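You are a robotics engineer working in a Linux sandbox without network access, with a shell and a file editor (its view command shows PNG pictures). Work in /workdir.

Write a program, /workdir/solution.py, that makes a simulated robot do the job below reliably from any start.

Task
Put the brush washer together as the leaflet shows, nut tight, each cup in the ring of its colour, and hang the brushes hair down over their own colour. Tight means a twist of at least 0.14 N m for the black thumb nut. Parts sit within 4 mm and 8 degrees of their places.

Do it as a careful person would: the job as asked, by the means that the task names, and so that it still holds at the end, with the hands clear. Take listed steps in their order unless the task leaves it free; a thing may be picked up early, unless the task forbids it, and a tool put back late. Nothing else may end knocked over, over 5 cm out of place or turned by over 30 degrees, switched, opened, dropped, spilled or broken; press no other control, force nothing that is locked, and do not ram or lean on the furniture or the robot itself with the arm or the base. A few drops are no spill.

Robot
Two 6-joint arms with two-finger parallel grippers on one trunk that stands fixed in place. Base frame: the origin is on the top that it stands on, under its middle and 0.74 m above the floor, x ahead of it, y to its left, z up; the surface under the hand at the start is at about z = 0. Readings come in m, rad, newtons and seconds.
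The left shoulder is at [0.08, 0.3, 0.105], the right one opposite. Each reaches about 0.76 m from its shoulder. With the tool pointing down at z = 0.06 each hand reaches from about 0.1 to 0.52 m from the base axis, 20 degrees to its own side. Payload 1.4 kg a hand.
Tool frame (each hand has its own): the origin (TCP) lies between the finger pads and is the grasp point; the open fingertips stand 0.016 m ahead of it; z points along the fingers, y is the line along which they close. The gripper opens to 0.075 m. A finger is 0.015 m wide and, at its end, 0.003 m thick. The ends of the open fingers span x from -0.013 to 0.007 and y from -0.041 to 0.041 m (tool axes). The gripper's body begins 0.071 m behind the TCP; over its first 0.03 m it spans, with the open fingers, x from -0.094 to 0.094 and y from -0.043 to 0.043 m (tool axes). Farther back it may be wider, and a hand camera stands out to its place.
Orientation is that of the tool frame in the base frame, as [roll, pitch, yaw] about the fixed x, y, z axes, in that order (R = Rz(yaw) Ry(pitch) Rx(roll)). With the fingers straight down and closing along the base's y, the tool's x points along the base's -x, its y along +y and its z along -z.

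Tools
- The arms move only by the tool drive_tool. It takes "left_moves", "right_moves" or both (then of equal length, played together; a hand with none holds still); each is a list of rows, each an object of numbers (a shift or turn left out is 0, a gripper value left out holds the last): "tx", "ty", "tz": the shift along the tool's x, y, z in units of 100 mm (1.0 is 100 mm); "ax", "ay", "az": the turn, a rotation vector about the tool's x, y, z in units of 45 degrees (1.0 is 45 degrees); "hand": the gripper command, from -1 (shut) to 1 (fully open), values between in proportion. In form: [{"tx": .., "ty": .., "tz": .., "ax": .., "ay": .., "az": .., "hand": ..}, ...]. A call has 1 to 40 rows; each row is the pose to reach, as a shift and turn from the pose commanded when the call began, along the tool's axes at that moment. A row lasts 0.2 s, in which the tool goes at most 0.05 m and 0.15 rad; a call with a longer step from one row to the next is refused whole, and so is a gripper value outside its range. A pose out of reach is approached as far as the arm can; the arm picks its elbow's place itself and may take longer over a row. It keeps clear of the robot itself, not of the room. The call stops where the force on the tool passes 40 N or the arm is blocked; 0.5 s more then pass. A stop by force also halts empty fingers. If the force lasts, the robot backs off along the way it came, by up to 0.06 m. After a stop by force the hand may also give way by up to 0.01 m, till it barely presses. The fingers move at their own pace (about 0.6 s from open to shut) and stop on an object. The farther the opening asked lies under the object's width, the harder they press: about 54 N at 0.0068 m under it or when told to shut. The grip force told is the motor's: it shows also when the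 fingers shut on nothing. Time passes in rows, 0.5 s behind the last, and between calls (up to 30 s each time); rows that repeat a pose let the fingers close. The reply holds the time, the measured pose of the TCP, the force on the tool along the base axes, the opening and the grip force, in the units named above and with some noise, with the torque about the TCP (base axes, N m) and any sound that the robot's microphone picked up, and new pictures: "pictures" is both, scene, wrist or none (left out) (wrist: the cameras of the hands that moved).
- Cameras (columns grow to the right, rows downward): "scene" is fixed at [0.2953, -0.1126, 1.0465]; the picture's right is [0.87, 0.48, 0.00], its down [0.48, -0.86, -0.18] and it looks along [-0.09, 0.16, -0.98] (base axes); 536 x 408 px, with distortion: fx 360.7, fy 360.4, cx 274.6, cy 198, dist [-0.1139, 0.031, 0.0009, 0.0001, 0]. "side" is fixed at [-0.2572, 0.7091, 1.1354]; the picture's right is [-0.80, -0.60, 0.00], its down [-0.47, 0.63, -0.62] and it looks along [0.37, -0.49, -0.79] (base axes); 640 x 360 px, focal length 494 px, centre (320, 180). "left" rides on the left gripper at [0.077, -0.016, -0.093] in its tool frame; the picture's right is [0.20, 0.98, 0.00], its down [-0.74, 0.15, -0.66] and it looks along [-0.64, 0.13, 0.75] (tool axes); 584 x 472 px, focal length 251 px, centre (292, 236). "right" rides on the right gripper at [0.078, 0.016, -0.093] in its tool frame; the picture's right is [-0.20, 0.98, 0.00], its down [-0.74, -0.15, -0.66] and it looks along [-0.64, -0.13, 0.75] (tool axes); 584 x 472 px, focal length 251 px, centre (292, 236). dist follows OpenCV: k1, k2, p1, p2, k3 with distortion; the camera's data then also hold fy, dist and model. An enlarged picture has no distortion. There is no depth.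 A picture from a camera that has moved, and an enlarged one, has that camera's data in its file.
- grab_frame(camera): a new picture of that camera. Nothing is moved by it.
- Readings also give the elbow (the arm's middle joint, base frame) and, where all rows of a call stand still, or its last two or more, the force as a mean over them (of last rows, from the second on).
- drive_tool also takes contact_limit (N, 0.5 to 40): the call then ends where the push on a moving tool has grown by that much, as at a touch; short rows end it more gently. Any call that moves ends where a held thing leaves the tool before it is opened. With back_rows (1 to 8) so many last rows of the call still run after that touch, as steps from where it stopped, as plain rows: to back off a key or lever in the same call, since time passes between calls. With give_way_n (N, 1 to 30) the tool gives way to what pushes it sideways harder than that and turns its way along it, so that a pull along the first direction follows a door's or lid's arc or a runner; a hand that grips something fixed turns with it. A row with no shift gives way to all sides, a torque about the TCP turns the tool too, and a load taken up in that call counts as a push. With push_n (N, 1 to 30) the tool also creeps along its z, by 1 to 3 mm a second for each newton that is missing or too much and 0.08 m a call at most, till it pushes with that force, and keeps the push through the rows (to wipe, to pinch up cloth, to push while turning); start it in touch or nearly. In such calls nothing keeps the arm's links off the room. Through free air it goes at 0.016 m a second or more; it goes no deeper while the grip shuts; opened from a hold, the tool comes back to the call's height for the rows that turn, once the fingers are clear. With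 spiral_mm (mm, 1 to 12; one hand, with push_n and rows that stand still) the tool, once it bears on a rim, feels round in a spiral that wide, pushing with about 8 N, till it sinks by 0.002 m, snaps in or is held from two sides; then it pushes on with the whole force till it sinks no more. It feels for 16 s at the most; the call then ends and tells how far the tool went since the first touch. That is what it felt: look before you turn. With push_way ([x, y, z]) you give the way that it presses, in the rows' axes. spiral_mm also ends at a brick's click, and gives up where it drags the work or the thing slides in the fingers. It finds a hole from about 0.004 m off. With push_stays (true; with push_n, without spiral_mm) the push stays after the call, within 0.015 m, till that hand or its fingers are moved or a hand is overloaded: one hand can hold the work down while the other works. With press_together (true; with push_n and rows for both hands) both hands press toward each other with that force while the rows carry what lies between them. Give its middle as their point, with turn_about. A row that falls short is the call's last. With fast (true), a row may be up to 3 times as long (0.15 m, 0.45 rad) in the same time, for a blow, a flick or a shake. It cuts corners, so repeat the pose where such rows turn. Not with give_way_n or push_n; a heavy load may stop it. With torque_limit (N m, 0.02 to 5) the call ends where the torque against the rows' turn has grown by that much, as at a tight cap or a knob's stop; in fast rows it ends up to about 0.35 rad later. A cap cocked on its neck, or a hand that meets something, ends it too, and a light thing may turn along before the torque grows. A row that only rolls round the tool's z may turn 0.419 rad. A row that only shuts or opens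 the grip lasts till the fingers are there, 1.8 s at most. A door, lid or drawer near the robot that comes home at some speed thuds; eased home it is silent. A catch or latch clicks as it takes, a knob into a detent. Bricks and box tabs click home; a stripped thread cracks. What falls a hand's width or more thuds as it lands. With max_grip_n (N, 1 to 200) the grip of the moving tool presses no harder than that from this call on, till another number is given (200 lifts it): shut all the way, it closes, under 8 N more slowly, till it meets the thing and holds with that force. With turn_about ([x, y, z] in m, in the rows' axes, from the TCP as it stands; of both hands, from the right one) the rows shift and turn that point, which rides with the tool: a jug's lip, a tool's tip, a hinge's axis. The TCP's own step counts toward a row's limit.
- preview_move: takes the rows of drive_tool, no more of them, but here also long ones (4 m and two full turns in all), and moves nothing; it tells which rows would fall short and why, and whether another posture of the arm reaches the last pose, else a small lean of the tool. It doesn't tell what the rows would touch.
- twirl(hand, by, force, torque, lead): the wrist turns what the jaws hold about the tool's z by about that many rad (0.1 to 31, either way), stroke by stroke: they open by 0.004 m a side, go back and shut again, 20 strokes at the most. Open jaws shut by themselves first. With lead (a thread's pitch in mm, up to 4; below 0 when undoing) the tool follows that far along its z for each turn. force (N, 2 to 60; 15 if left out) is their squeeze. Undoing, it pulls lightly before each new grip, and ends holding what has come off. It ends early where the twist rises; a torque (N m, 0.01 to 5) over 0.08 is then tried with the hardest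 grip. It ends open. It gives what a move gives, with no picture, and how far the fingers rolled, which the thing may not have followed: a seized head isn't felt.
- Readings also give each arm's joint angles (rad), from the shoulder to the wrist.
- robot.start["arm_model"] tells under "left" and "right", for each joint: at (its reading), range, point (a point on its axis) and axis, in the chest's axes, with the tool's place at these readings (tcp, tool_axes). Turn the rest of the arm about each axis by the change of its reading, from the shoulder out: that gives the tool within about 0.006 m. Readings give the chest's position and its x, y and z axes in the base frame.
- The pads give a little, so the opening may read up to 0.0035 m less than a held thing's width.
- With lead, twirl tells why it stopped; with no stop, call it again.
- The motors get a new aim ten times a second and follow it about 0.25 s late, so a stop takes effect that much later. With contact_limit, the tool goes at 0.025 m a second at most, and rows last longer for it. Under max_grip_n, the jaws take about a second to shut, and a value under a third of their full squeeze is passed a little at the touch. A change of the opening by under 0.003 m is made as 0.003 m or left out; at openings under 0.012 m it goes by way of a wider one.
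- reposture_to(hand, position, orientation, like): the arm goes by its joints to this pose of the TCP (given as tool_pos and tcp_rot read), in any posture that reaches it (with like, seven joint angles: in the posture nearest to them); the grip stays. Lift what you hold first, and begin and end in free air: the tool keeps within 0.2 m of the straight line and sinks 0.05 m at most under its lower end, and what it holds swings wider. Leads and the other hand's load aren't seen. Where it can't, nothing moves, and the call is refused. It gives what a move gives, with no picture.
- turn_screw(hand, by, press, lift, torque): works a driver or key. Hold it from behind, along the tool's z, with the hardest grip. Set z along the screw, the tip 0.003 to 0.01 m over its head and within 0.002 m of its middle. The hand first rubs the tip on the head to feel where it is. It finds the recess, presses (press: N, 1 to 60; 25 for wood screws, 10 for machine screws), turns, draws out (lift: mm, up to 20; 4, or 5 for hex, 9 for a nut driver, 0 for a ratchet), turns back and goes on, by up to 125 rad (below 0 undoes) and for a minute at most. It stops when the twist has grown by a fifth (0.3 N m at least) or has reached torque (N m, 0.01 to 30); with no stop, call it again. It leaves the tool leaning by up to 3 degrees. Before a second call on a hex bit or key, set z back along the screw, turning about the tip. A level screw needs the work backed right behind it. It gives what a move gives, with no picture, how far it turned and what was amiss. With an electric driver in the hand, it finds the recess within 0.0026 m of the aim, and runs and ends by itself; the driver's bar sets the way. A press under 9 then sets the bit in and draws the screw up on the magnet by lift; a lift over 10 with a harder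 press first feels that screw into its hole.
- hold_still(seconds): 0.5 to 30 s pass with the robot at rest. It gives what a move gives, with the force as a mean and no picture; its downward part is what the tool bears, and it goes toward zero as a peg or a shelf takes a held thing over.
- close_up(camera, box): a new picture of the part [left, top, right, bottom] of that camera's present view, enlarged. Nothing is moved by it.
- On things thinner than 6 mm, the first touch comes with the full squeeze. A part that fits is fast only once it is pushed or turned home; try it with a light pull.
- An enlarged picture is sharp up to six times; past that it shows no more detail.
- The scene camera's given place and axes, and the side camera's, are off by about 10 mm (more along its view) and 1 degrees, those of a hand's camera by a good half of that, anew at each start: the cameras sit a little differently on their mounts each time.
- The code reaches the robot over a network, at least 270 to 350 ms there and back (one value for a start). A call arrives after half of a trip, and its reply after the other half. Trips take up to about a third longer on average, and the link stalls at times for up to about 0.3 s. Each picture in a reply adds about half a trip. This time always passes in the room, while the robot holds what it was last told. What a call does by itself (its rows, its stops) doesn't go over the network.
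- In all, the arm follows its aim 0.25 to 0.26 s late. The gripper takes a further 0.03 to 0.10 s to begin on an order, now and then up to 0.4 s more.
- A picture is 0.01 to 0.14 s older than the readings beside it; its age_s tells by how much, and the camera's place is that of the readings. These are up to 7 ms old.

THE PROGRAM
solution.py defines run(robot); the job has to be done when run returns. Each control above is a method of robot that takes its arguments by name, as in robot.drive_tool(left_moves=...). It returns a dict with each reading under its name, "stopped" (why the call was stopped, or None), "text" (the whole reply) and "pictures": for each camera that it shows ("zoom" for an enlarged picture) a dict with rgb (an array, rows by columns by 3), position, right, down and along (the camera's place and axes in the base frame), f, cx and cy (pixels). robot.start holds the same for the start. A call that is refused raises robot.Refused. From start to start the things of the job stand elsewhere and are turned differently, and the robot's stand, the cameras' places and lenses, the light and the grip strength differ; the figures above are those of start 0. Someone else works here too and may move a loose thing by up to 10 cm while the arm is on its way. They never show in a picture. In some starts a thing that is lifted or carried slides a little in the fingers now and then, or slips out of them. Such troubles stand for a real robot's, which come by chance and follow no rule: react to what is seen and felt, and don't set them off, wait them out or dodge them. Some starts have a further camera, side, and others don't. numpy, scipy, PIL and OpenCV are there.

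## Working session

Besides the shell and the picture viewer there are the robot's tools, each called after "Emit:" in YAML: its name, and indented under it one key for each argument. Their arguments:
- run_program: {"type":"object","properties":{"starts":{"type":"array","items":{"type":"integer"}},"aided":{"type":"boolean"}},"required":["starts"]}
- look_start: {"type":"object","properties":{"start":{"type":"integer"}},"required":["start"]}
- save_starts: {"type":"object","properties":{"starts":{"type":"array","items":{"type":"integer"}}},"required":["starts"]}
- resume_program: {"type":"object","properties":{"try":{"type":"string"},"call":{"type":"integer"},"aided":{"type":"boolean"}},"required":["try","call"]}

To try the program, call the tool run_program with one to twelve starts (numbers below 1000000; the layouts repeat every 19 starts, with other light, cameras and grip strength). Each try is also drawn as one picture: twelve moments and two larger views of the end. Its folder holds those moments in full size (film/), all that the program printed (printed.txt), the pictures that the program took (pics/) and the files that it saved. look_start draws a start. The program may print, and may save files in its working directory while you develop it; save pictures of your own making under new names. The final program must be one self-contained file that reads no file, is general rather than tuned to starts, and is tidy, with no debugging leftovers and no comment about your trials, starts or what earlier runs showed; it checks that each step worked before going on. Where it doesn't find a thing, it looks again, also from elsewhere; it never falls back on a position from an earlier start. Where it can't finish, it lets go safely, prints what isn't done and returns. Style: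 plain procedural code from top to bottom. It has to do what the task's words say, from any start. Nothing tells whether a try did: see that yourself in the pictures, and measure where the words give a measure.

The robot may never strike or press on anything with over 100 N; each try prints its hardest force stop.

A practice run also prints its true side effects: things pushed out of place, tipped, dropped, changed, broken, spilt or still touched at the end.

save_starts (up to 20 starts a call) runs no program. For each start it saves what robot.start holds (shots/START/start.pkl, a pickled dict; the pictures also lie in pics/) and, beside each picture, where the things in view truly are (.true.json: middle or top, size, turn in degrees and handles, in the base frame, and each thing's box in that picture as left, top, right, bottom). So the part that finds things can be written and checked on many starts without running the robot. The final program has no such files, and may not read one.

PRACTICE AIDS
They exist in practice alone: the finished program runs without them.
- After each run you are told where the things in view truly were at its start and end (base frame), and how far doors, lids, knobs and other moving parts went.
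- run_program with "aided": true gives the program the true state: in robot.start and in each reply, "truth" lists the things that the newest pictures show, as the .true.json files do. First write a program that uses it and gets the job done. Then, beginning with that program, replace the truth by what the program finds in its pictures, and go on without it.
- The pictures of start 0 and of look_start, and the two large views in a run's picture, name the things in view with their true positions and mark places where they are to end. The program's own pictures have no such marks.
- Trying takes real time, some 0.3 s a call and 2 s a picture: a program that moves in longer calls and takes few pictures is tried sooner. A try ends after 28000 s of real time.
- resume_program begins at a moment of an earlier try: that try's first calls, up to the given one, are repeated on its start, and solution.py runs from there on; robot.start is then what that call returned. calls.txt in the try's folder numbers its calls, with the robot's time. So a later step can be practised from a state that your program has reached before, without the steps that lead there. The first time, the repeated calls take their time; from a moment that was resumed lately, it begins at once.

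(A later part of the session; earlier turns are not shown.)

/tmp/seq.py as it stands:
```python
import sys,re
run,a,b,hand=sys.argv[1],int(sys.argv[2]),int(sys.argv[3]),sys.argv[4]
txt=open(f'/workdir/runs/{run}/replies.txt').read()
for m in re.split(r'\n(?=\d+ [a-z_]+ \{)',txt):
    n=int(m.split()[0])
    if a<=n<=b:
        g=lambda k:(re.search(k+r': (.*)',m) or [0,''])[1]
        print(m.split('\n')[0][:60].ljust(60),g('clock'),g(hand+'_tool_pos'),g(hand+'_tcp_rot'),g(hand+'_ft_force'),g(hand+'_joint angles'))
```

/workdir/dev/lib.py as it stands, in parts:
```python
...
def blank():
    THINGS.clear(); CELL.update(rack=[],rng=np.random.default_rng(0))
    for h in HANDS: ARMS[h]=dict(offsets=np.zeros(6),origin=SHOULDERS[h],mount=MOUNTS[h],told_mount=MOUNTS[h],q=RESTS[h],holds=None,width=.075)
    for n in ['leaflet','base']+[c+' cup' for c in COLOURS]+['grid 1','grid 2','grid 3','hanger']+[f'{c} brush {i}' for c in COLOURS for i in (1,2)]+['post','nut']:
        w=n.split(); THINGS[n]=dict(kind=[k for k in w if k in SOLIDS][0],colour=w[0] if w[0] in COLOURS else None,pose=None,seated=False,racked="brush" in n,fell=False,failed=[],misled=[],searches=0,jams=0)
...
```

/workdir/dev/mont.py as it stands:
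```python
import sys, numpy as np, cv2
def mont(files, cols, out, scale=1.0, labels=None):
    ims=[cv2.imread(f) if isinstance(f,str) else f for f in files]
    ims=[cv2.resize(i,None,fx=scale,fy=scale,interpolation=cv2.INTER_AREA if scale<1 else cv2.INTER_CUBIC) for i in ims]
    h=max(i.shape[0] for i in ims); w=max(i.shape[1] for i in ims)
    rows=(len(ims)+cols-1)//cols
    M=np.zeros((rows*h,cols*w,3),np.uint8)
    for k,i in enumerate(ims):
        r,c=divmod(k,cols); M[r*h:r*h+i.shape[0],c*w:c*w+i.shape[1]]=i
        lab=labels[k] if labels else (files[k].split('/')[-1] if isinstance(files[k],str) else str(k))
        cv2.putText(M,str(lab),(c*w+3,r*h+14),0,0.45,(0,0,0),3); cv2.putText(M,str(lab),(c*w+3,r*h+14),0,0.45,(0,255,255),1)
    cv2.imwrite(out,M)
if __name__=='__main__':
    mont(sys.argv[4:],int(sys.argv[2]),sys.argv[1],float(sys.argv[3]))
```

```bash
cd /workdir; cat src/2_arm.py; sed -n 1,292p src/3_room.py
```

```text
# ---------------------------------------------------------------- arm

SHOULDERS = {"left": np.array([0.06, 0.3, 0.105]), "right": np.array([0.06, -0.3, 0.105])}
LOWEST = np.array([-2.5, -1.536, 0.035, -1.536, -1.536, -2.059])
HIGHEST = np.array([2.5, 2.059, 2.85, 1.536, 1.536, 2.059])
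FRICTION = np.array([4, 8, 8, 5, 8, 6]) * 1e-3  # how far each joint trails its command
READY = np.array([0, 0.45, 1.3, 1.4, 0, 0])
RESTS = {"left": np.array([1.85, 0.15, 1.45, 1.35, 0, 0]),
         "right": np.array([-0.9, -0.35, 1.75, 1.25, 0, 0])}
WIDEST = 0.075
STRETCHED = 0.4  # elbow angle under which the arm is too straight for fine work


def links(q):
    """Frames of upper arm, forearm, wrist and tool, from the shoulder's axis."""
    swing, shoulder, elbow, pitch, yaw, roll = np.moveaxis(np.asarray(q), -1, 0)
    upper = frame(spin(2, swing)) @ frame(spin(1, shoulder), [0.02, 0, 0])
    fore = upper @ frame(spin(1, elbow - np.pi / 2), [0, 0, 0.264])
    wrist = fore @ frame(spin(1, pitch), [0.245, 0, 0.06])
    hand = wrist @ frame(spin(2, yaw) @ spin(1, np.pi / 2) @ spin(2, roll), [0.074, 0, 0])
    return upper, fore, wrist, hand @ frame(p=[0.044, 0, 0.1663])


def angles(T):
    """Joint angles for a tool pose from the shoulder's axis; NaN out of reach."""
    W = T[..., :3, 3] - 0.1663 * T[..., :3, 2] - 0.044 * T[..., :3, 0]
    swing = heading(W)
    R = spin(2, -swing) @ T[..., :3, :3]
    yaw = np.arcsin(np.clip(R[..., 1, 2], -1, 1))
    slope = (np.arctan2(-R[..., 2, 2], R[..., 0, 2]) + np.pi / 2) % (2 * np.pi) - np.pi / 2
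    rest = spin(1, -np.pi / 2) @ spin(2, -yaw) @ spin(1, -slope) @ R
    out = length(W[..., :2]) - 0.02 - 0.074 * np.cos(slope)
    high = W[..., 2] + 0.074 * np.sin(slope)
    a, b, d = 0.264, np.hypot(0.245, 0.06), np.hypot(out, high)
    with np.errstate(invalid="ignore"):
        shoulder = np.arctan2(out, high) - np.arccos((a * a + d * d - b * b) / (2 * a * d))
    fore = np.arctan2(a * np.cos(shoulder) - high, out - a * np.sin(shoulder)) + np.arctan2(0.06, 0.245)
    return np.stack([swing, shoulder, fore - shoulder + np.pi / 2, slope - fore, yaw,
                     heading(rest[..., :, 0])], -1)


def tool_pose(hand, q=None):
    """Where the tool truly is at these joint readings (the present ones if left out)."""
    arm = ARMS[hand]
    return shifted(links((arm["q"] if q is None else q) + arm["offsets"])[3], arm["origin"])


def joints_for(hand, T):
    """The joint readings at which the tool truly has this pose."""
    return angles(shifted(T, -ARMS[hand]["origin"])) - ARMS[hand]["offsets"]


def joint_room(q):
    """Angle to the nearest joint limit."""
    return np.nan_to_num(np.minimum(q - LOWEST, HIGHEST - q).min(-1), nan=-1)


def take_readings(reply):
    for hand in HANDS:
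        R = Rotation.from_euler("xyz", reply[hand + "_tcp_rot"]).as_matrix()
        ARMS[hand]["q"] = angles(frame(R, reply[hand + "_tool_pos"] - SHOULDERS[hand]))
        ARMS[hand]["width"] = reply[hand + "_width"]
        ARMS[hand]["squeeze"] = reply[hand + "_finger_force"]
        ARMS[hand]["posture"] = list(reply[hand + "_joint angles"])
    return reply


def forget_aim(hand):
    """After a stop the commanded pose lies about where the tool has got to."""
    ARMS[hand].update(aim=ARMS[hand]["q"], way=np.zeros(6))


def in_short_steps(aims, stride):
    """The rows of joint angles after the first, with more put in where a step is too long for one row."""
    steps = gap(links(aims[:-1])[3], links(aims[1:])[3])
    counts = np.maximum(length(steps[:, :3]) / 0.045, length(steps[:, 3:]) / 0.135) // stride + 1
    return np.vstack([np.linspace(a, b, int(count) + 1)[1:] for a, b, count in zip(aims, aims[1:], counts)])


def drive(hand, aims, opening=None, **limits):
    """Command these joint angles, one set to a row. Returns why it ended early, or None."""
    arm = ARMS[hand]
    aims = in_short_steps(np.vstack([arm["aim"], np.clip(aims, LOWEST, HIGHEST)]), 3 if "fast" in limits else 1)
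    for first in range(0, len(aims), 40):
        part = aims[first:first + 40]
        steps = gap(links(arm["aim"])[3], links(part)[3]) / ([0.1] * 3 + [45 * DEG] * 3)
        rows = [dict(zip(("tx", "ty", "tz", "ax", "ay", "az"), step.tolist())) for step in steps]
        if opening is not None:
            rows = [dict(row, hand=float(2 * opening / WIDEST - 1)) for row in rows]
        try:
            reply = take_readings(CELL["robot"].drive_tool(**{hand + "_moves": rows}, **limits))
        except CELL["robot"].Refused as refusal:
            raise Trouble(f"a move of the {hand} arm was refused: {refusal}")
        arm["aim"] = part[-1]
        dev_reply(hand, reply)  #DEV
        behind = gap(links(arm["q"])[3], links(arm["aim"])[3])
        short = "out of reach" in reply["text"] or length(behind[:3]) > 0.03 or length(behind[3:]) > 0.08
        if reply["stopped"] or short:
            forget_aim(hand)
            return reply["stopped"] or "the arm fell short"
    return None


def follow(hand, path, opening=None, **limits):
    """Move through these joint angles, leading each joint by what its friction holds it back."""
    arm = ARMS[hand]
    if joint_room(np.array(path)).min() < -0.06:
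        raise Trouble("the pose is out of reach")
    aims, last = [], arm["q"]
    for q in path:
        moving = np.abs(q - last) > 0.0015
        arm["way"] = np.where(moving, np.sign(q - last), arm["way"])
        last = np.where(moving, q, last)
        aims.append(q + FRICTION * arm["way"])
    return drive(hand, np.array(aims), opening, **limits)


def joint_line(a, b, pace=1.0):
    """Joint angles from a to b, in steps that fit into one row each."""
    poses = links(np.linspace(a, b, 21))[3]
    steps = gap(poses[:-1], poses[1:])
    count = 20 * max(length(steps[:, :3]).max() / 0.035, length(steps[:, 3:]).max() / 0.105) / pace
    return np.linspace(a, b, int(count) + 2)[1:]


def straight_line(hand, start, goal, step=0.008):
    """Joint angles that take the tool along a straight line."""
    way = gap(start, goal)
    count = int(max(length(way[:3]) / step, length(way[3:]) / 0.06)) + 1
    return joints_for(hand, start @ nudge(np.outer(np.arange(1, count + 1) / count, way)))


def slide(hand, goal, step=0.008, **limits):
    """Move the tool straight to the goal. Returns why it ended early, or None."""
    return follow(hand, straight_line(hand, tool_pose(hand), goal, step), **limits)


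def settle(hand, goal, within, blocked=np.inf):
    """Slide down to the goal, and come in anew until the readings agree with it.

    within: the miss allowed, in mm along x, y and z. blocked: a miss in height that means something is in the way.
    """
    for tries_left in (3, 2, 1, 0):
        stop = slide(hand, goal, 0.006)
        miss = (tool_pose(hand)[:3, 3] - goal[:3, 3]) / MM
        if stop or not tries_left or (np.abs(miss) < within).all() or miss[2] > blocked:
            return
        arm = ARMS[hand]
        arm["aim"] = arm["aim"] + max(0.4, 1 - 3 / length(miss)) * (arm["q"] - joints_for(hand, goal))
        slide(hand, raised(goal, 0.005), 0.006)


def renew_aim(hand):
    """Command the present pose outright: rows count from the commanded pose, which drifts from call to call."""
    arm = ARMS[hand]
    q = np.clip(arm["q"], LOWEST + 0.02, HIGHEST - 0.02)
    T = shifted(links(q)[3], SHOULDERS[hand])
    with suppress(CELL["robot"].Refused):
        take_readings(CELL["robot"].reposture_to(
            hand=hand, position=T[:3, 3].tolist(), like=arm["posture"],
            orientation=Rotation.from_matrix(T[:3, :3]).as_euler("xyz").tolist()))
        arm["aim"] = q


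def set_fingers(hand, opening, force=200):
    drive(hand, np.array([ARMS[hand]["aim"]] * 2), opening, max_grip_n=force)
    return ARMS[hand]["width"]


# ---------------------------------------------------------------- shapes and clearance

def tube(inner, outer, bottom, top, at=np.eye(4)):
    return at, True, np.array([inner, outer, bottom, top]) * MM


def block(half_x, half_y, bottom, top, at=np.eye(4)):
    return at, False, np.array([half_x, half_y, bottom, top]) * MM


def around(k, radius=0.0):
    """Frame on the k-th of the washer's three spokes."""
    return frame(spin(2, k * 120 * DEG)) @ frame(p=[radius * MM, 0, 0])


HEADROOM = 0.045  # on its way the arm keeps over whatever may stand on the table
LEAFLET_LEAN = frame(spin(1, 30 * DEG))
SOLIDS = {
    "base": [tube(0, 91.6, 0, 12), tube(8.5, 17, 12, 36)] + [tube(28, 32, 12, 18.5, around(k, 52)) for k in range(3)],
    "cup": [tube(25, 27, 0, 45), tube(0, 26, 0, 4)],
    "grid": [tube(0, 22, 0, 6), tube(0, 3, 6, 40), tube(0, 6, 40, 54)],
    "post": [tube(0, 8, 3, 94), tube(0, 6, 94, 111), tube(0, 3, 111, 126)],
    "hanger": [tube(6.5, 16.5, 0, 20)] + [block(13, 9, 0, 9.5, around(k, 28)) for k in range(3)]
    + [block(12, 27, 0, 10, around(k, 52)) for k in range(3)],
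    "nut": [tube(0, 13.5, 6, 16), tube(0, 8, 0, 6)],
    "brush": [tube(0, 4, 10, 24), tube(0, 5, 24, 140), tube(0, 9.5, 71.5, 76.5), tube(0, 3, 140, 170)],
    "leaflet": [block(5, 215, 0, 325, LEAFLET_LEAN)],
}
# Balls (x, y, z, radius) that enclose a thing while it is carried.
BULK = {
    "cup": [[14 * np.cos(a), 14 * np.sin(a), z, 16] for a in np.arange(6) * 60 * DEG for z in (13, 32)],
    "grid": [[15 * np.cos(a), 15 * np.sin(a), 5, 9] for a in np.arange(6) * 60 * DEG] + [[0, 0, 25, 6]],
    "post": [[0, 0, z, 9] for z in range(8, 125, 11)],
    "hanger": [[*(spin(2, k * 120 * DEG) @ [x, y, 7]), 13] for k in range(3)
               for x, y in ((10, 0), (30, 0), (52, 0), (52, 18), (52, -18))],
    "nut": [[0, 0, 10, 14]],
    "brush": [[0, 0, z, 6] for z in range(5, 170, 8)],
}
# One finger, layer by layer: z, from x, to x, thickness.
FINGER = [(14.5, -6.2, 6.2, 3), (10.5, -10, 6.5, 3.6), (6, -13, 7, 4.2), (1, -17, 7, 4.8), (-4.5, -21, 7.5, 5.4),
          (-11, -25, 8, 6), (-18, -30, 8, 9), (-27, -37, 8, 13), (-38, -53, 8, 17.5), (-50, -76, 9, 23),
          (-62, -94, 12, 27)]
FINGER_BALLS = np.array([[x, t / 2, z, t / 2] for z, a, b, t in FINGER
                         for x in np.linspace(a + t / 2, b - t / 2, int((b - a) / max(t, 5)) + 1)]) * MM
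PALM_BALLS = np.array([[x, y, -77, 19] for x in (-78, -53, -28, -4) for y in (-32, -11, 11, 32)]
                      + [[-44, 0, -112, 38], [-44, 0, -140, 38], [-44, 0, -166, 42]]) * MM
ROUGH_HAND = np.array([[-44, 0, -166, 44], [-44, 0, -120, 44], [-65, 0, -70, 50], [-15, 0, -70, 54],
                       [-8, 0, -15, 48]]) * MM
LINK_BALLS = [np.array(balls) * MM for balls in (
    [[0, 0, z, 42] for z in (70, 120, 170, 220, 264)],
    [[x, 0, 60, 42] for x in (40, 90, 140, 190)],
    [[0, 0, 0, 50], [35, 0, 40, 42], [74, 0, 60, 44]])]


def hand_balls(hand, opening, camera=True):
    """Balls that fill the hand, in the tool's frame; the fingers' come first."""
    finger = FINGER_BALLS + [0, opening / 2, 0, 0]
    balls = [finger, finger * [1, -1, 1, 1], PALM_BALLS]
    if camera:
        lens = ARMS[hand]["mount"][:3, 3]
        balls += [np.c_[np.linspace([-0.015, 0, -0.125], lens, 6)[1:], [0.009] * 4 + [0.023]]]
    return np.concatenate(balls)


def rough_balls(hand, q):
    """A few large balls that enclose the arm with its hand and camera."""
    lens = ARMS[hand]["told_mount"][:3, 3]
    return robot_balls(hand, q, np.r_[ROUGH_HAND, [[*lens, 0.032], [0.025, 0, -0.11, 0.025]]], as_read=True)


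def room_between_arms(hand, q, other_q=None):
    """Least distance from the arm, at each row of q, to the other one (as it stands, if left out)."""
    other = other_hand(hand)
    return room_between(rough_balls(hand, q), rough_balls(other, ARMS[other]["q"] if other_q is None else other_q))


def room_between(a, b):
    """Least distance between two sets of balls; either may be a stack of sets."""
    a, b = a[..., :, None, :], b[..., None, :, :]
    return (length(a[..., :3] - b[..., :3]) - a[..., 3] - b[..., 3]).min((-1, -2))


def placed_balls(T, balls):
    """Balls given in the frame T, or in each of a stack of frames."""
    centres = balls[:, :3] @ np.swapaxes(T[..., :3, :3], -1, -2) + T[..., None, :3, 3]
    return np.concatenate([centres, np.broadcast_to(balls[:, 3:], centres.shape[:-1] + (1,))], -1)


def robot_balls(hand, q, balls, as_read=False):
    """The arm's own balls and the given ones of its hand: where they truly are, or where the robot takes them to be."""
    offsets, origin = (0, SHOULDERS[hand]) if as_read else (ARMS[hand]["offsets"], ARMS[hand]["origin"])
    frames = [shifted(T, origin) for T in links(q + offsets)]
    return np.concatenate([placed_balls(T, b) for T, b in zip(frames, LINK_BALLS + [balls])], -2)


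def solids_of(kind, pose):
    return [(pose @ at, round_, size) for at, round_, size in SOLIDS[kind]]


def lowest_point(kind, pose):
    """Height of the thing's lowest point, for a pose or a stack of them."""
    up = pose[..., 2, 2].clip(-1, 1)
    return pose[..., 2, 3] + np.min([np.minimum(bottom * up, top * up) - radius * np.sqrt(1 - up ** 2)
                                     for _, round_, (_, radius, bottom, top) in SOLIDS[kind] if round_], 0)


def room_of(name, poses):
    """Least distance from the thing, at each of these poses, to all others."""
    balls = placed_balls(poses, np.array(BULK[THINGS[name]["kind"]]) * MM)
    free = np.min([distance_to(solid, balls[..., :3].reshape(-1, 3)) for solid in known_solids([name])], 0)
    return (free.reshape(balls.shape[:-1]) - balls[..., 3]).min(-1)


def body_of(kind, pose):
    """Points that span the thing."""
    corners = [carry(at, grid_of([-(b if round_ else a), b if round_ else a], [-b, b], [bottom, top]))
               for at, round_, (a, b, bottom, top) in solids_of(kind, pose)]
    return np.vstack(corners)


def fixed_solids():
    """Camera mast and the arms' feet, as wide as the robot itself keeps clear of them."""
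    solids = [tube(0, 58, 0, 80), tube(0, 42, 0, 620, frame(spin(1, -17 * DEG))),
              block(80, 60, 540, 720, frame(p=[-0.11, 0, 0]))]
    return solids + [tube(0, 72, 0, 150, frame(p=SHOULDERS[hand] * [1, 1, 0])) for hand in HANDS]


def loose_solids(without=()):
    """The things of the job, the rack under the brushes and whatever else the hands have felt on the table."""
    solids = CELL["rack"] + CELL["felt"]
    for name, thing in THINGS.items():
        if thing["pose"] is not None and name not in without:
            solids += solids_of(thing["kind"], thing["pose"])
    return solids


def known_solids(without=()):
    return fixed_solids() + loose_solids(without)


def solids_round(name):
    """The known solids but for those that would move with this thing."""
    return known_solids([name] + [other for other, thing in THINGS.items() if name == "base" and thing["seated"]])


def distance_to(solid, points):
    at, round_, (a, b, bottom, top) = solid
    x, y, z = ((points - at[:3, 3]) @ at[:3, :3]).T
    if round_:
        side = np.hypot(x, y) - b
        side = np.maximum(side, a - b - side) if a else side
    else:
        side = outside(np.abs(x) - a, np.abs(y) - b)
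    return outside(side, np.maximum(bottom - z, z - top))


def outside(a, b):
    """Distance to a corner, from the distances to its two faces."""
    return np.hypot(np.maximum(a, 0), np.maximum(b, 0)) + np.minimum(np.maximum(a, b), 0)


def room_for(balls, solids):
    """Least distance from each set of balls to the solids, up to a few centimetres."""
    centres, free = balls[..., :3].reshape(-1, 3), np.full(balls[..., 3].size, 0.08)
    for solid in solids:
        at, _, size = solid
        offset, reach = centres - at[:3, 3], np.hypot(size[:2].max() * 1.5, size[3]) + 0.07
        near = np.flatnonzero(np.einsum("ij,ij->i", offset, offset) < reach ** 2)
        free[near] = np.minimum(free[near], distance_to(solid, centres[near]))
    return (free.reshape(balls.shape[:-1]) - balls[..., 3]).min(-1)


def clearances(hand, q, opening, load=None, without=(), floor=0.0, alone=False):
    """For each row of q, the free distances round the arm: to the things, the floor, the rest of the room,
    the robot's stand, the arm itself and the other arm.

    load: kind and pose in the tool of what it carries. alone: the other arm will be at rest.
    """
    balls = hand_balls(hand, opening)
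    if load:
        balls = np.concatenate([balls, placed_balls(load[1], np.array(BULK[load[0]]) * MM)])
    body = robot_balls(hand, q, balls)
    upper_arm, rest_of_arm = np.split(body, [len(LINK_BALLS[0])], 1)
    palm = body[:, 2 * len(FINGER_BALLS) - len(balls):]
    room = [block(10, 1000, 0, 1000, frame(p=[0.71, 0, 0]))]
    if THINGS["leaflet"]["pose"] is not None:  # a second leaflet stands to the right of it
        beside = THINGS["leaflet"]["pose"] @ frame(p=[0, -0.7, 0]) @ LEAFLET_LEAN
        room.append(block(60, 500, 0, 300, beside @ frame(p=[0.05, 0, 0])))
    over_others = (np.maximum(palm[..., 2] - 0.03, 0.06 - beyond_area(palm)) - palm[..., 3]).min(1)
    as_read = robot_balls(hand, q, balls, as_read=True)[:, len(LINK_BALLS[0]):]
    wrist_ahead = links(q * [0, 1, 1, 1, 1, 1])[2][:, 0] @ [0.074, 0, 0, 1]  # over the shoulder it would swing round
    from_itself = np.minimum(room_between(palm, np.concatenate([upper_arm, rest_of_arm[:, :2]], 1)), wrist_ahead - 0.01)
    return np.stack([room_for(rest_of_arm, loose_solids(without)), (body[..., 2] - body[..., 3]).min(1) - floor,
                     np.minimum(room_for(body, room), over_others), room_for(as_read, fixed_solids()),
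                     from_itself - 0.008,
                     room_between_arms(hand, q, RESTS[other_hand(hand)] if alone else None) - 0.025], -1)


def present_clearances(hand, q, floor=0.0):
    """The same for the hand as it is, with what it holds."""
    arm = ARMS[hand]
    return clearances(hand, q, arm["width"], arm["holds"] and (THINGS[arm["holds"]]["kind"], arm["grip"]), floor=floor)


def beyond_area(points):
    """How far the points are outside the part of the table where the things of this job stood."""
    return (points[..., :2] @ CELL["area"][:, :2].T + CELL["area"][:, 2]).max(-1)


def route(hand, goal):
    """Waypoints in joint angles from here to the goal, round everything that is known; None if it finds no way."""
    arm, rng = ARMS[hand], CELL["rng"]
    ends = np.array([arm["q"], goal])
    end_room = present_clearances(hand, ends, HEADROOM)
    margins = np.array([20, 20, 20, 12, 12, 20]) * MM

    def free(a, b):
        q = np.linspace(a, b, int(np.abs(b - a).max() / 0.025) + 2)
        needed = (end_room - 0.002 + 0.06 * length(q[:, None] - ends)[..., None]).min(1).clip(max=margins)
        return all((present_clearances(hand, q[part], HEADROOM) > needed[part]).all()
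                   for part in (slice(None, None, -8), slice(None)))

    if free(*ends):
        return [goal]
    trees, highest = [[[ends[0]]], [[ends[1]]]], tool_pose(hand, ends)[:, 2, 3].max() + (0.03 if arm["holds"] else 0.2)
    for count in range(1500):
        margins *= 0.9994
        tree, other = trees[count % 2], trees[1 - count % 2]
        target = ends[0] + rng.uniform(-0.1, 1.1) * (goal - ends[0]) + rng.normal(0, min(0.7, 0.15 + count / 500), 6)
        target = np.clip(target, LOWEST + 0.05, HIGHEST - 0.05)
        branch = min(tree, key=lambda chain: length(chain[-1] - target))
        step = branch[-1] + (target - branch[-1]) * min(1, rng.uniform(0.2, 1.2) / length(target - branch[-1]))
        if tool_pose(hand, step)[2, 3] > highest + count / 3000 or not free(branch[-1], step):
            continue
        tree.append(branch + [step])
        meeting = min(other, key=lambda chain: length(chain[-1] - step))
        if free(step, meeting[-1]):
            path = (tree[-1] + meeting[::-1])[::1 if count % 2 == 0 else -1]
            short, at = [], 0
            while at < len(path) - 1:
                at = next(k for k in range(len(path) - 1, at, -1) if k == at + 1 or free(path[at], path[k]))
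                short.append(path[at])
            dev_note("route", hand, count, len(short))  #DEV
            return short
    return None


def draw_clear(hand):
    """Move the hand straight up or back from between the things, by the way that passes them widest."""
    slopes, sizes = grid_of([0, 0.3, 0.5, 0.7, 1], [0.02, 0.04, 0.065, 0.09, 0.12]).T
    for _ in range(3):
        tool = tool_pose(hand)
        ways = sizes[:, None] * unit(np.outer(slopes, UP) - np.outer(1 - slopes, tool[:3, 2]))
        q = joints_for(hand, shifted(tool, ways[:, None] * np.linspace(0, 1, 13)[:, None]))
        free = present_clearances(hand, np.nan_to_num(q).reshape(-1, 6)).reshape(*q.shape[:2], -1)
        nearer = (np.minimum(free[:, :1] - 0.001, 0.004) - free).max((1, 2)).clip(0)
        wide = free[..., 0].clip(max=0.02)
        scores = wide.mean(1) / 2 + wide[:, -1] - 0.05 * sizes - 5 * nearer + joint_room(q).min(1).clip(max=0)
        best = scores.argmax()
        dev_note("clear", hand, slopes[best], sizes[best] / MM, free[best, [0, -1]].ravel() / MM)  #DEV
        stop = slide(hand, shifted(tool, ways[best]), 0.01)
        if present_clearances(hand, ARMS[hand]["q"][None])[0, 0] > 0.008:
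            return
        if stop:
            slopes, sizes = slopes[slopes != slopes[best]], sizes[slopes != slopes[best]]


def travel(hand, goal, opening=None):
    """Go to these joint angles through free air, setting the fingers on the way."""
    arm = ARMS[hand]
    if joint_room(goal) < -0.06:
        raise Trouble("the pose is out of reach")
    arm["watches"] = False
    if present_clearances(hand, arm["q"][None])[0, 0] < 0.005:
        draw_clear(hand)
    renew_aim(hand)
    path, waypoints = [arm["q"]], route(hand, goal)
    if waypoints is None:
        draw_clear(hand)
        raise Trouble(f"the {hand} arm has no free way")
    for waypoint in waypoints:
        path += [*joint_line(path[-1], waypoint, 0.75 if arm["holds"] else 1.0), waypoint]
    stop = follow(hand, path[1:], opening)
    for each in HANDS:
        check_hold(each)
    if stop:
        reached = length(np.array(path) - arm["q"]).argmin()
        follow(hand, path[reached::-1][:5])
        THINGS["base"]["lost"] = True
        raise Trouble(f"the {hand} arm was stopped on its way: {stop}")
```

```bash
cd /workdir; for f in runs/039_*/log.txt runs/041_*/log.txt runs/043_*/log.txt; do awk -v f=$f '/MARK/{m=$0} /watcher 0 |watcher [0-9]+ 0.0[0-9]|watcher [0-9]+ 0.1[0-9]/{print f, m, $(NF-1), $NF}' $f; done | sed 's/\[[^]]*\]//' | sort | uniq -c | cut -c1-120; sed -n '373,381p;437,441p' runs/043_start182/log.txt | cut -c1-200; python3 /tmp/seq.py 043_start182 574 584 left | cut -c1-200; python3 /tmp/seq.py 043_start182 652 656 left | cut -c1-200; ls runs/043_start182 | grep "^v05[78]\|^v065\|^ck05[67]\|^ck06[45]"
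```

```text
      6 runs/039_start134/log.txt  MARK holding red cup 0 0.00
      1 runs/039_start146/log.txt  MARK holding grid for the red cup 0 0.00
      1 runs/039_start146/log.txt  MARK holding post 0 0.00
      9 runs/039_start146/log.txt  MARK holding red cup 0 0.00
      1 runs/039_start150/log.txt  MARK holding red cup 0 0.00
      3 runs/039_start152/log.txt  MARK holding red cup 0 0.00
      1 runs/041_start171/log.txt  MARK holding red cup 0 0.00
      6 runs/041_start172/log.txt  MARK holding red cup 0 0.00
      1 runs/041_start175/log.txt  MARK holding grid for the red cup 0 0.00
      9 runs/041_start175/log.txt  MARK holding red cup 0 0.00
      5 runs/041_start176/log.txt  MARK holding grid for the red cup 0 0.00
      5 runs/041_start184/log.txt  MARK holding post 0 0.00
      6 runs/041_start184/log.txt  MARK holding red cup 0 0.00
      6 runs/043_start182/log.txt  MARK holding grid for the red cup 0 0.00
      7 runs/043_start182/log.txt  MARK holding nut 0 0.00
      6 runs/043_start182/log.txt  MARK holding red cup 0 0.00
      2 runs/043_start182/log.txt  MARK holding yellow cup 0 0.00
      6 runs/043_start184/log.txt  MARK holding post 0 0.00
      6 runs/043_start184/log.txt  MARK holding red cup 0 0.00
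[570 1161s cpu89] MARK fit in the second red brush
[573 1171s cpu89] route left 19 2
[575 1176s cpu89] seen second red brush 0.92 moved [-4.1  5.8 -0.9] [ 0.3  0.4 -0. ] err[-0.1  0.9 -1.3] tilt90
[577 1181s cpu89]   stop left None F [-0.2 -0.7  1.7] lag [ -6.5  16.7  40.1 -51.1  12.9  -8.5] ["left hand out of reach, approached as far as the arm can: row 4 (row 4: the arm would meet the robot's
[578 1183s cpu89] TROUBLE second red brush the fingers met something on their way down to the second red brush
[578 1183s cpu90] MARK fit in the second red brush
[579 1185s cpu90] route left 26 2
[581 1189s cpu90] seen second red brush 0.90 moved [-1.6 -0.1 -0.2] [ 0.1 -0.3  0. ] err[-1.6  0.5 -1.4] tilt90
[584 1195s cpu90] gripped second red brush left 10.10 [ 1.2 -0.9  0.2 -0.1  0.1 -0.1] tilt/lean [-11.9 -36. ]
[648 1337s cpu105] MARK fit in the second yellow brush
[651 1345s cpu105] route left 26 3
[653 1354s cpu105] seen second yellow brush 0.90 moved [-1.7  7.5 -1.9] [ 0.3  0.8 -0. ] err[ 2.   1.9 -2.3] tilt90
[655 1358s cpu105]   stop left None F [ 0.  -0.4  0.3] lag [ 23.2  15.7  63.3 -85.2 -12.8  21.8] ["left hand out of reach, approached as far as the arm can: row 3 (row 3: the arm would meet the robot'
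[656 1360s cpu105] TROUBLE second yellow brush the fingers met something on their way down to the second yellow brush
574 drive_tool {'left_moves': 24}                            1176.5 [0.2448, 0.3616, 0.0987] [-3.133, 0.256, -2.892] [0.5, 0.6, 1.0] [-0.328, -0.37, 0.0, 2.217, 1.04, 1.543, -0.077]
575 close_up {'camera': 'left', 'box': [135.8155810903112, 0     
576 drive_tool {'left_moves': 7}                             1179.3 [0.2389, 0.3673, 0.0576] [-3.129, 0.25, -2.895] [-0.1, -0.7, 1.0] [-0.368, -0.356, 0.0, 2.37, 0.881, 1.529, -0.119]
577 drive_tool {'left_moves': 5}                             1181.0 [0.2391, 0.3666, 0.0418] [-3.126, 0.249, -2.895] [-0.2, -0.7, 1.7] [-0.368, -0.339, 0.0, 2.424, 0.812, 1.524, -0.12]
578 drive_tool {'left_moves': 7}                             1183.2 [0.2392, 0.3659, 0.0946] [-3.127, 0.246, -2.891] [0.3, 0.1, -0.9] [-0.365, -0.374, 0.0, 2.236, 1.037, 1.529, -0.11]
579 reposture_to {'hand': 'left', 'position': [0.23920000000 1184.6 [0.2392, 0.3662, 0.0948] [-3.127, 0.248, -2.891] [-0.6, -0.6, -0.9] [-0.367, -0.375, 0.0, 2.236, 1.037, 1.529, -0.112]
580 drive_tool {'left_moves': 16}                            1188.8 [0.229, 0.4088, 0.0849] [-2.489, 0.181, -2.745] [-0.7, -1.1, -1.3] [-0.955, 0.052, 0.0, 2.058, 1.281, 0.939, -0.703]
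581 close_up {'camera': 'left', 'box': [132.60237721106898,      
582 drive_tool {'left_moves': 7}                             1191.6 [0.2325, 0.3861, 0.0533] [-2.49, 0.176, -2.74] [0.8, 1.9, -0.3] [-0.888, 0.023, 0.0, 2.218, 1.101, 0.927, -0.614]
583 drive_tool {'left_moves': 5}                             1193.4 [0.2354, 0.3705, 0.0326] [-2.492, 0.178, -2.74] [0.8, 1.6, 0.2] [-0.836, 0.012, 0.0, 2.318, 0.972, 0.918, -0.548]
584 drive_tool {'left_moves': 2, 'max_grip_n': 30}           1195.2 [0.2356, 0.3704, 0.0322] [-2.491, 0.18, -2.739] [0.4, 0.5, -0.2] [-0.836, 0.012, 0.0, 2.32, 0.969, 0.915, -0.55]
652 drive_tool {'left_moves': 37}                            1353.8 [0.2534, 0.3146, 0.0962] [2.932, 0.347, -2.966] [1.5, -0.4, 0.4] [0.117, -0.408, 0.0, 2.267, 1.009, 1.871, 0.288]
653 close_up {'camera': 'left', 'box': [157.00746925365016,      
654 drive_tool {'left_moves': 8}                             1356.9 [0.2481, 0.3319, 0.0549] [2.93, 0.331, -2.981] [0.6, -0.4, 1.7] [0.024, -0.41, 0.0, 2.435, 0.829, 1.838, 0.182]
655 drive_tool {'left_moves': 5}                             1358.3 [0.2471, 0.3337, 0.0453] [2.93, 0.328, -2.981] [0.0, -0.4, 0.3] [0.014, -0.4, 0.0, 2.466, 0.787, 1.836, 0.171]
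656 drive_tool {'left_moves': 7}                             1360.5 [0.2501, 0.3237, 0.0927] [2.937, 0.339, -2.974] [-1.4, 0.9, -1.6] [0.063, -0.426, 0.0, 2.292, 0.991, 1.845, 0.225]
ck0570.pkl
ck0578.pkl
ck0648.pkl
v0570_check0_first_red_brush.jpg
v0570_check1_first_red_brush.jpg
v0575_seen_second_red_brush.jpg
v0578_trouble.jpg
v0581_seen_second_red_brush.jpg
v0586_held0_second_red_brush.jpg
v0653_seen_second_yellow_brush.jpg
v0656_trouble.jpg
```

```bash
cd /workdir; grep -h "would meet" runs/0[34]*/log.txt | cut -c1-330 | sed 's/lag.*\["/ /' | head -30; echo; grep -h -o "the arm would meet[^)]*)" runs/0*/log.txt runs/0*/replies.txt 2>/dev/null | sort | uniq -c; grep -h "would meet" runs/043_start182/replies.txt | head -3 | cut -c1-900
```

```text
[861 2368s cpu481]   stop left None F [ 0.6 -1.3 -0.3]  left hand out of reach, approached as far as the arm can: row 8 (row 8: the arm would meet the robot's body; short by 0.007 m and 0.0 rad)"]
[105 247s cpu33]   stop right None F [0.4 0.  1.2]  right hand out of reach, approached as far as the arm can: row 20 (row 20: the arm would meet the robot's body; short by 0.007 m and 0.017 rad)"]
[106 248s cpu33]   stop right None F [-0.1  0.6  1.1]  right hand out of reach, approached as far as the arm can: row 1 (row 1: the arm would meet the robot's body; short by 0.011 m and 0.017 rad)"]
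[551 1282s cpu141]   stop left None F [ 0.5 -1.   0.2]  left hand out of reach, approached as far as the arm can: row 8 (row 8: the arm would meet the robot's body; short by 0.007 m and 0.0 rad)"]
[363 864s cpu140]   stop right None F [ 0.  -0.7  2.3]  right hand out of reach, approached as far as the arm can: row 2 (row 2: the arm would meet the robot's body; short by 0.006 m and 0.017 rad)"]
[364 865s cpu140]   stop right None F [0.2 0.7 2.5]  right hand out of reach, approached as far as the arm can: row 1 (row 1: the arm would meet the robot's body; short by 0.012 m and 0.017 rad)"]
[369 878s cpu145]   stop right None F [0.5 0.  1.4]  right hand out of reach, approached as far as the arm can: row 3 (row 3: the arm would meet the robot's body; short by 0.008 m and 0.0 rad)"]
[370 879s cpu145]   stop right None F [ 0.6 -0.2  1.3]  right hand out of reach, approached as far as the arm can: row 1 (row 1: the arm would meet the robot's body; short by 0.012 m and 0.017 rad)"]
[375 898s cpu151]   stop right None F [0.6 1.  1.7]  right hand out of reach, approached as far as the arm can: row 2 (row 2: the arm would meet the robot's body; short by 0.004 m and 0.0 rad)"]
[376 899s cpu151]   stop right None F [0.1 0.3 0.8]  right hand out of reach, approached as far as the arm can: row 1 (row 1: the arm would meet the robot's body; short by 0.012 m and 0.017 rad)"]
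[382 922s cpu155]   stop left None F [1.2 0.5 0.4]  left hand out of reach, approached as far as the arm can: row 3 (row 3: the arm would meet the robot's body; short by 0.009 m and 0.0 rad)"]
[383 923s cpu155]   stop left None F [ 0.1  0.2 -0.3]  left hand out of reach, approached as far as the arm can: row 1 (row 1: the arm would meet the robot's body; short by 0.007 m and 0.017 rad)"]
[389 947s cpu160]   stop right None F [-0.6 -1.5  0.7]  right hand out of reach, approached as far as the arm can: row 3 (row 3: the arm would meet the robot's body; short by 0.007 m and 0.0 rad)"]
[390 948s cpu160]   stop right None F [ 0.1 -0.7  0.2]  right hand out of reach, approached as far as the arm can: row 1 (row 1: the arm would meet the robot's body; short by 0.012 m and 0.017 rad)"]
[581 1477s cpu215]   stop left None F [0.6 0.1 0.6]  left hand out of reach, approached as far as the arm can: row 7 (row 7: the arm would meet the robot's body; short by 0.006 m and 0.0 rad)"]
[531 1411s cpu201]   stop left None F [ 0.6 -0.2  0.4]  left hand out of reach, approached as far as the arm can: row 7 (row 7: the arm would meet the robot's body; short by 0.009 m and 0.0 rad)"]
[537 1424s cpu206]   stop left None F [0.7 0.9 1.2]  left hand out of reach, approached as far as the arm can: row 8 (row 8: the arm would meet the robot's body; short by 0.008 m and 0.017 rad)"]
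[543 1438s cpu210]   stop left None F [-0.2 -1.   0.9]  left hand out of reach, approached as far as the arm can: row 8 (row 8: the arm would meet the robot's body; short by 0.007 m and 0.0 rad)"]
[530 1398s cpu220]   stop left None F [-1.1 -0.8  0.5]  left hand out of reach, approached as far as the arm can: row 5 (row 5: the arm would meet the robot's body; short by 0.005 m and 0.0 rad)"]
[596 1451s cpu173]   stop left None F [0.3 0.3 0.4]  left hand out of reach, approached as far as the arm can: row 6 (row 6: the arm would meet the robot's body; short by 0.007 m and 0.0 rad)"]
[582 1309s cpu115]   stop left None F [-0.2  0.4  0.6]  left hand out of reach, approached as far as the arm can: row 2 (row 2: the arm would meet the robot's body; short by 0.004 m and 0.0 rad)"]
[577 1181s cpu89]   stop left None F [-0.2 -0.7  1.7]  left hand out of reach, approached as far as the arm can: row 4 (row 4: the arm would meet the robot's body; short by 0.005 m and 0.017 rad)"]
[655 1358s cpu105]   stop left None F [ 0.  -0.4  0.3]  left hand out of reach, approached as far as the arm can: row 3 (row 3: the arm would meet the robot's body; short by 0.005 m and 0.0 rad)"]

      5 the arm would meet the other arm; short by 0.003 m and 0.017 rad)
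      3 the arm would meet the other arm; short by 0.004 m and 0.0 rad)
      7 the arm would meet the other arm; short by 0.004 m and 0.017 rad)
      4 the arm would meet the other arm; short by 0.005 m and 0.0 rad)
      6 the arm would meet the other arm; short by 0.005 m and 0.017 rad)
      3 the arm would meet the other arm; short by 0.006 m and 0.0 rad)
     10 the arm would meet the other arm; short by 0.006 m and 0.017 rad)
      4 the arm would meet the other arm; short by 0.007 m and 0.0 rad)
      8 the arm would meet the other arm; short by 0.007 m and 0.017 rad)
      9 the arm would meet the other arm; short by 0.008 m and 0.017 rad)
      8 the arm would meet the other arm; short by 0.009 m and 0.017 rad)
      2 the arm would meet the other arm; short by 0.01 m and 0.017 rad)
      1 the arm would meet the other arm; short by 0.013 m and 0.017 rad)
      2 the arm would meet the robot's body; short by 0.003 m and 0.0 rad)
      4 the arm would meet the robot's body; short by 0.003 m and 0.017 rad)
      9 the arm would meet the robot's body; short by 0.004 m and 0.0 rad)
      2 the arm would meet the robot's body; short by 0.004 m and 0.017 rad)
     10 the arm would meet the robot's body; short by 0.005 m and 0.0 rad)
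      2 the arm would meet the robot's body; short by 0.005 m and 0.017 rad)
      7 the arm would meet the robot's body; short by 0.006 m and 0.0 rad)
      4 the arm would meet the robot's body; short by 0.006 m and 0.017 rad)
      2 the arm would meet the robot's body; short by 0.006 m and 0.052 rad)
     12 the arm would meet the robot's body; short by 0.007 m and 0.0 rad)
      8 the arm would meet the robot's body; short by 0.007 m and 0.017 rad)
      7 the arm would meet the robot's body; short by 0.008 m and 0.0 rad)
      8 the arm would meet the robot's body; short by 0.008 m and 0.017 rad)
      4 the arm would meet the robot's body; short by 0.009 m and 0.0 rad)
      2 the arm would meet the robot's body; short by 0.009 m and 0.017 rad)
      1 the arm would meet the robot's body; short by 0.01 m and 0.017 rad)
      2 the arm would meet the robot's body; short by 0.011 m and 0.017 rad)
      2 the arm would meet the robot's body; short by 0.011 m and 0.122 rad)
      8 the arm would meet the robot's body; short by 0.012 m and 0.017 rad)
      1 the arm would meet the robot's body; short by 0.022 m and 0.105 rad)
left hand out of reach, approached as far as the arm can: row 4 (row 4: the arm would meet the robot's body; short by 0.005 m and 0.017 rad)
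left hand out of reach, approached as far as the arm can: row 3 (row 3: the arm would meet the robot's body; short by 0.005 m and 0.0 rad)
```

```bash
cd /workdir; cat /tmp/seq.py; cat > dev/z1.py <<'EOF'
import lib,re,ast
from lib import *
blank()
rows=[]
for f in sorted(glob.glob('/workdir/runs/03[4-9]_*/replies.txt')+glob.glob('/workdir/runs/04*/replies.txt')):
    T=open(f).read()
    print(f,len(T)); print(T[:1500]); break
EOF
cd dev; OMP_NUM_THREADS=1 timeout 100 python3 z1.py
```

```text
import sys,re
run,a,b,hand=sys.argv[1],int(sys.argv[2]),int(sys.argv[3]),sys.argv[4]
txt=open(f'/workdir/runs/{run}/replies.txt').read()
for m in re.split(r'\n(?=\d+ [a-z_]+ \{)',txt):
    n=int(m.split()[0])
    if a<=n<=b:
        g=lambda k:(re.search(k+r': (.*)',m) or [0,''])[1]
        print(m.split('\n')[0][:60].ljust(60),g('clock'),g(hand+'_tool_pos'),g(hand+'_tcp_rot'),g(hand+'_ft_force'),g(hand+'_joint angles'))
/workdir/runs/039_start134/replies.txt 419330
1 reposture_to {'hand': 'left', 'position': [0.3971, 0.2959, 0.10970000000000009], 'like': [0.009, 0.44, 0.0, 1.349, 1.367, 1.566, 0.009], 'orientation': [-3.137, -0.014000000000000012, -3.1411853071795863]} 
 clock: 0.9
left_tool_pos: [0.3971, 0.2956, 0.1097]
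left_tcp_rot: [-3.137, -0.014, 3.142]
left_ft_force: [-0.5, -0.2, 0.1]
left_moment: [0.02, -0.02, -0.03]
left_width: 0.075
left_finger_force: 0.0
left_joint angles: [0.009, 0.44, 0.0, 1.349, 1.367, 1.566, 0.009]
left_elbow: [0.1918, 0.299, 0.344]
right_tool_pos: [0.3984, -0.296, 0.1203]
right_tcp_rot: [3.136, -0.025, -3.142]
right_ft_force: [-0.8, -0.8, -0.9]
right_moment: [0.05, -0.02, 0.02]
right_width: 0.075
right_finger_force: 0.0
right_joint angles: [0.007, 0.457, 0.0, 1.285, 1.424, 1.564, 0.009]
right_elbow: [0.197, -0.2991, 0.3419]
chest position: [0.0001, -0.0, 0.1048]
chest axes: [[1.0, 0.0, 0.0], [0.0, 1.0, 0.0], [0.0, 0.0, 1.0]]
2 drive_tool {'left_moves': 20} 
 clock: 5.8
left_tool_pos: [-0.0261, 0.5956, 0.1734]
left_tcp_rot: [3.133, 0.191, -1.297]
left_ft_force: [-0.1, 1.0, 0.3]
left_moment: [-0.01, -0.01, -0.03]
left_width: 0.075
left_finger_force: 0.0
left_joint angles: [-1.85, 0.147, 0.0, 1.459, 1.346, 1.578, -0.003]
left_elbow: [0.044, 0.3559, 0.3661]
right_tool_pos: [0.3984, -0.2961, 0.1203]
right_tcp_rot: [3.136, -0.025, 3.14]
right_ft_force: [0.3, -0.5, 0.9]
right_moment: [0.0, 0.03, 0.01]
right_width: 0.075
right_finger_force: 0.1
right_joint angles: [0.007, 0.457, 0.0, 1.285, 1.424, 1.564, 0.009]
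r
```

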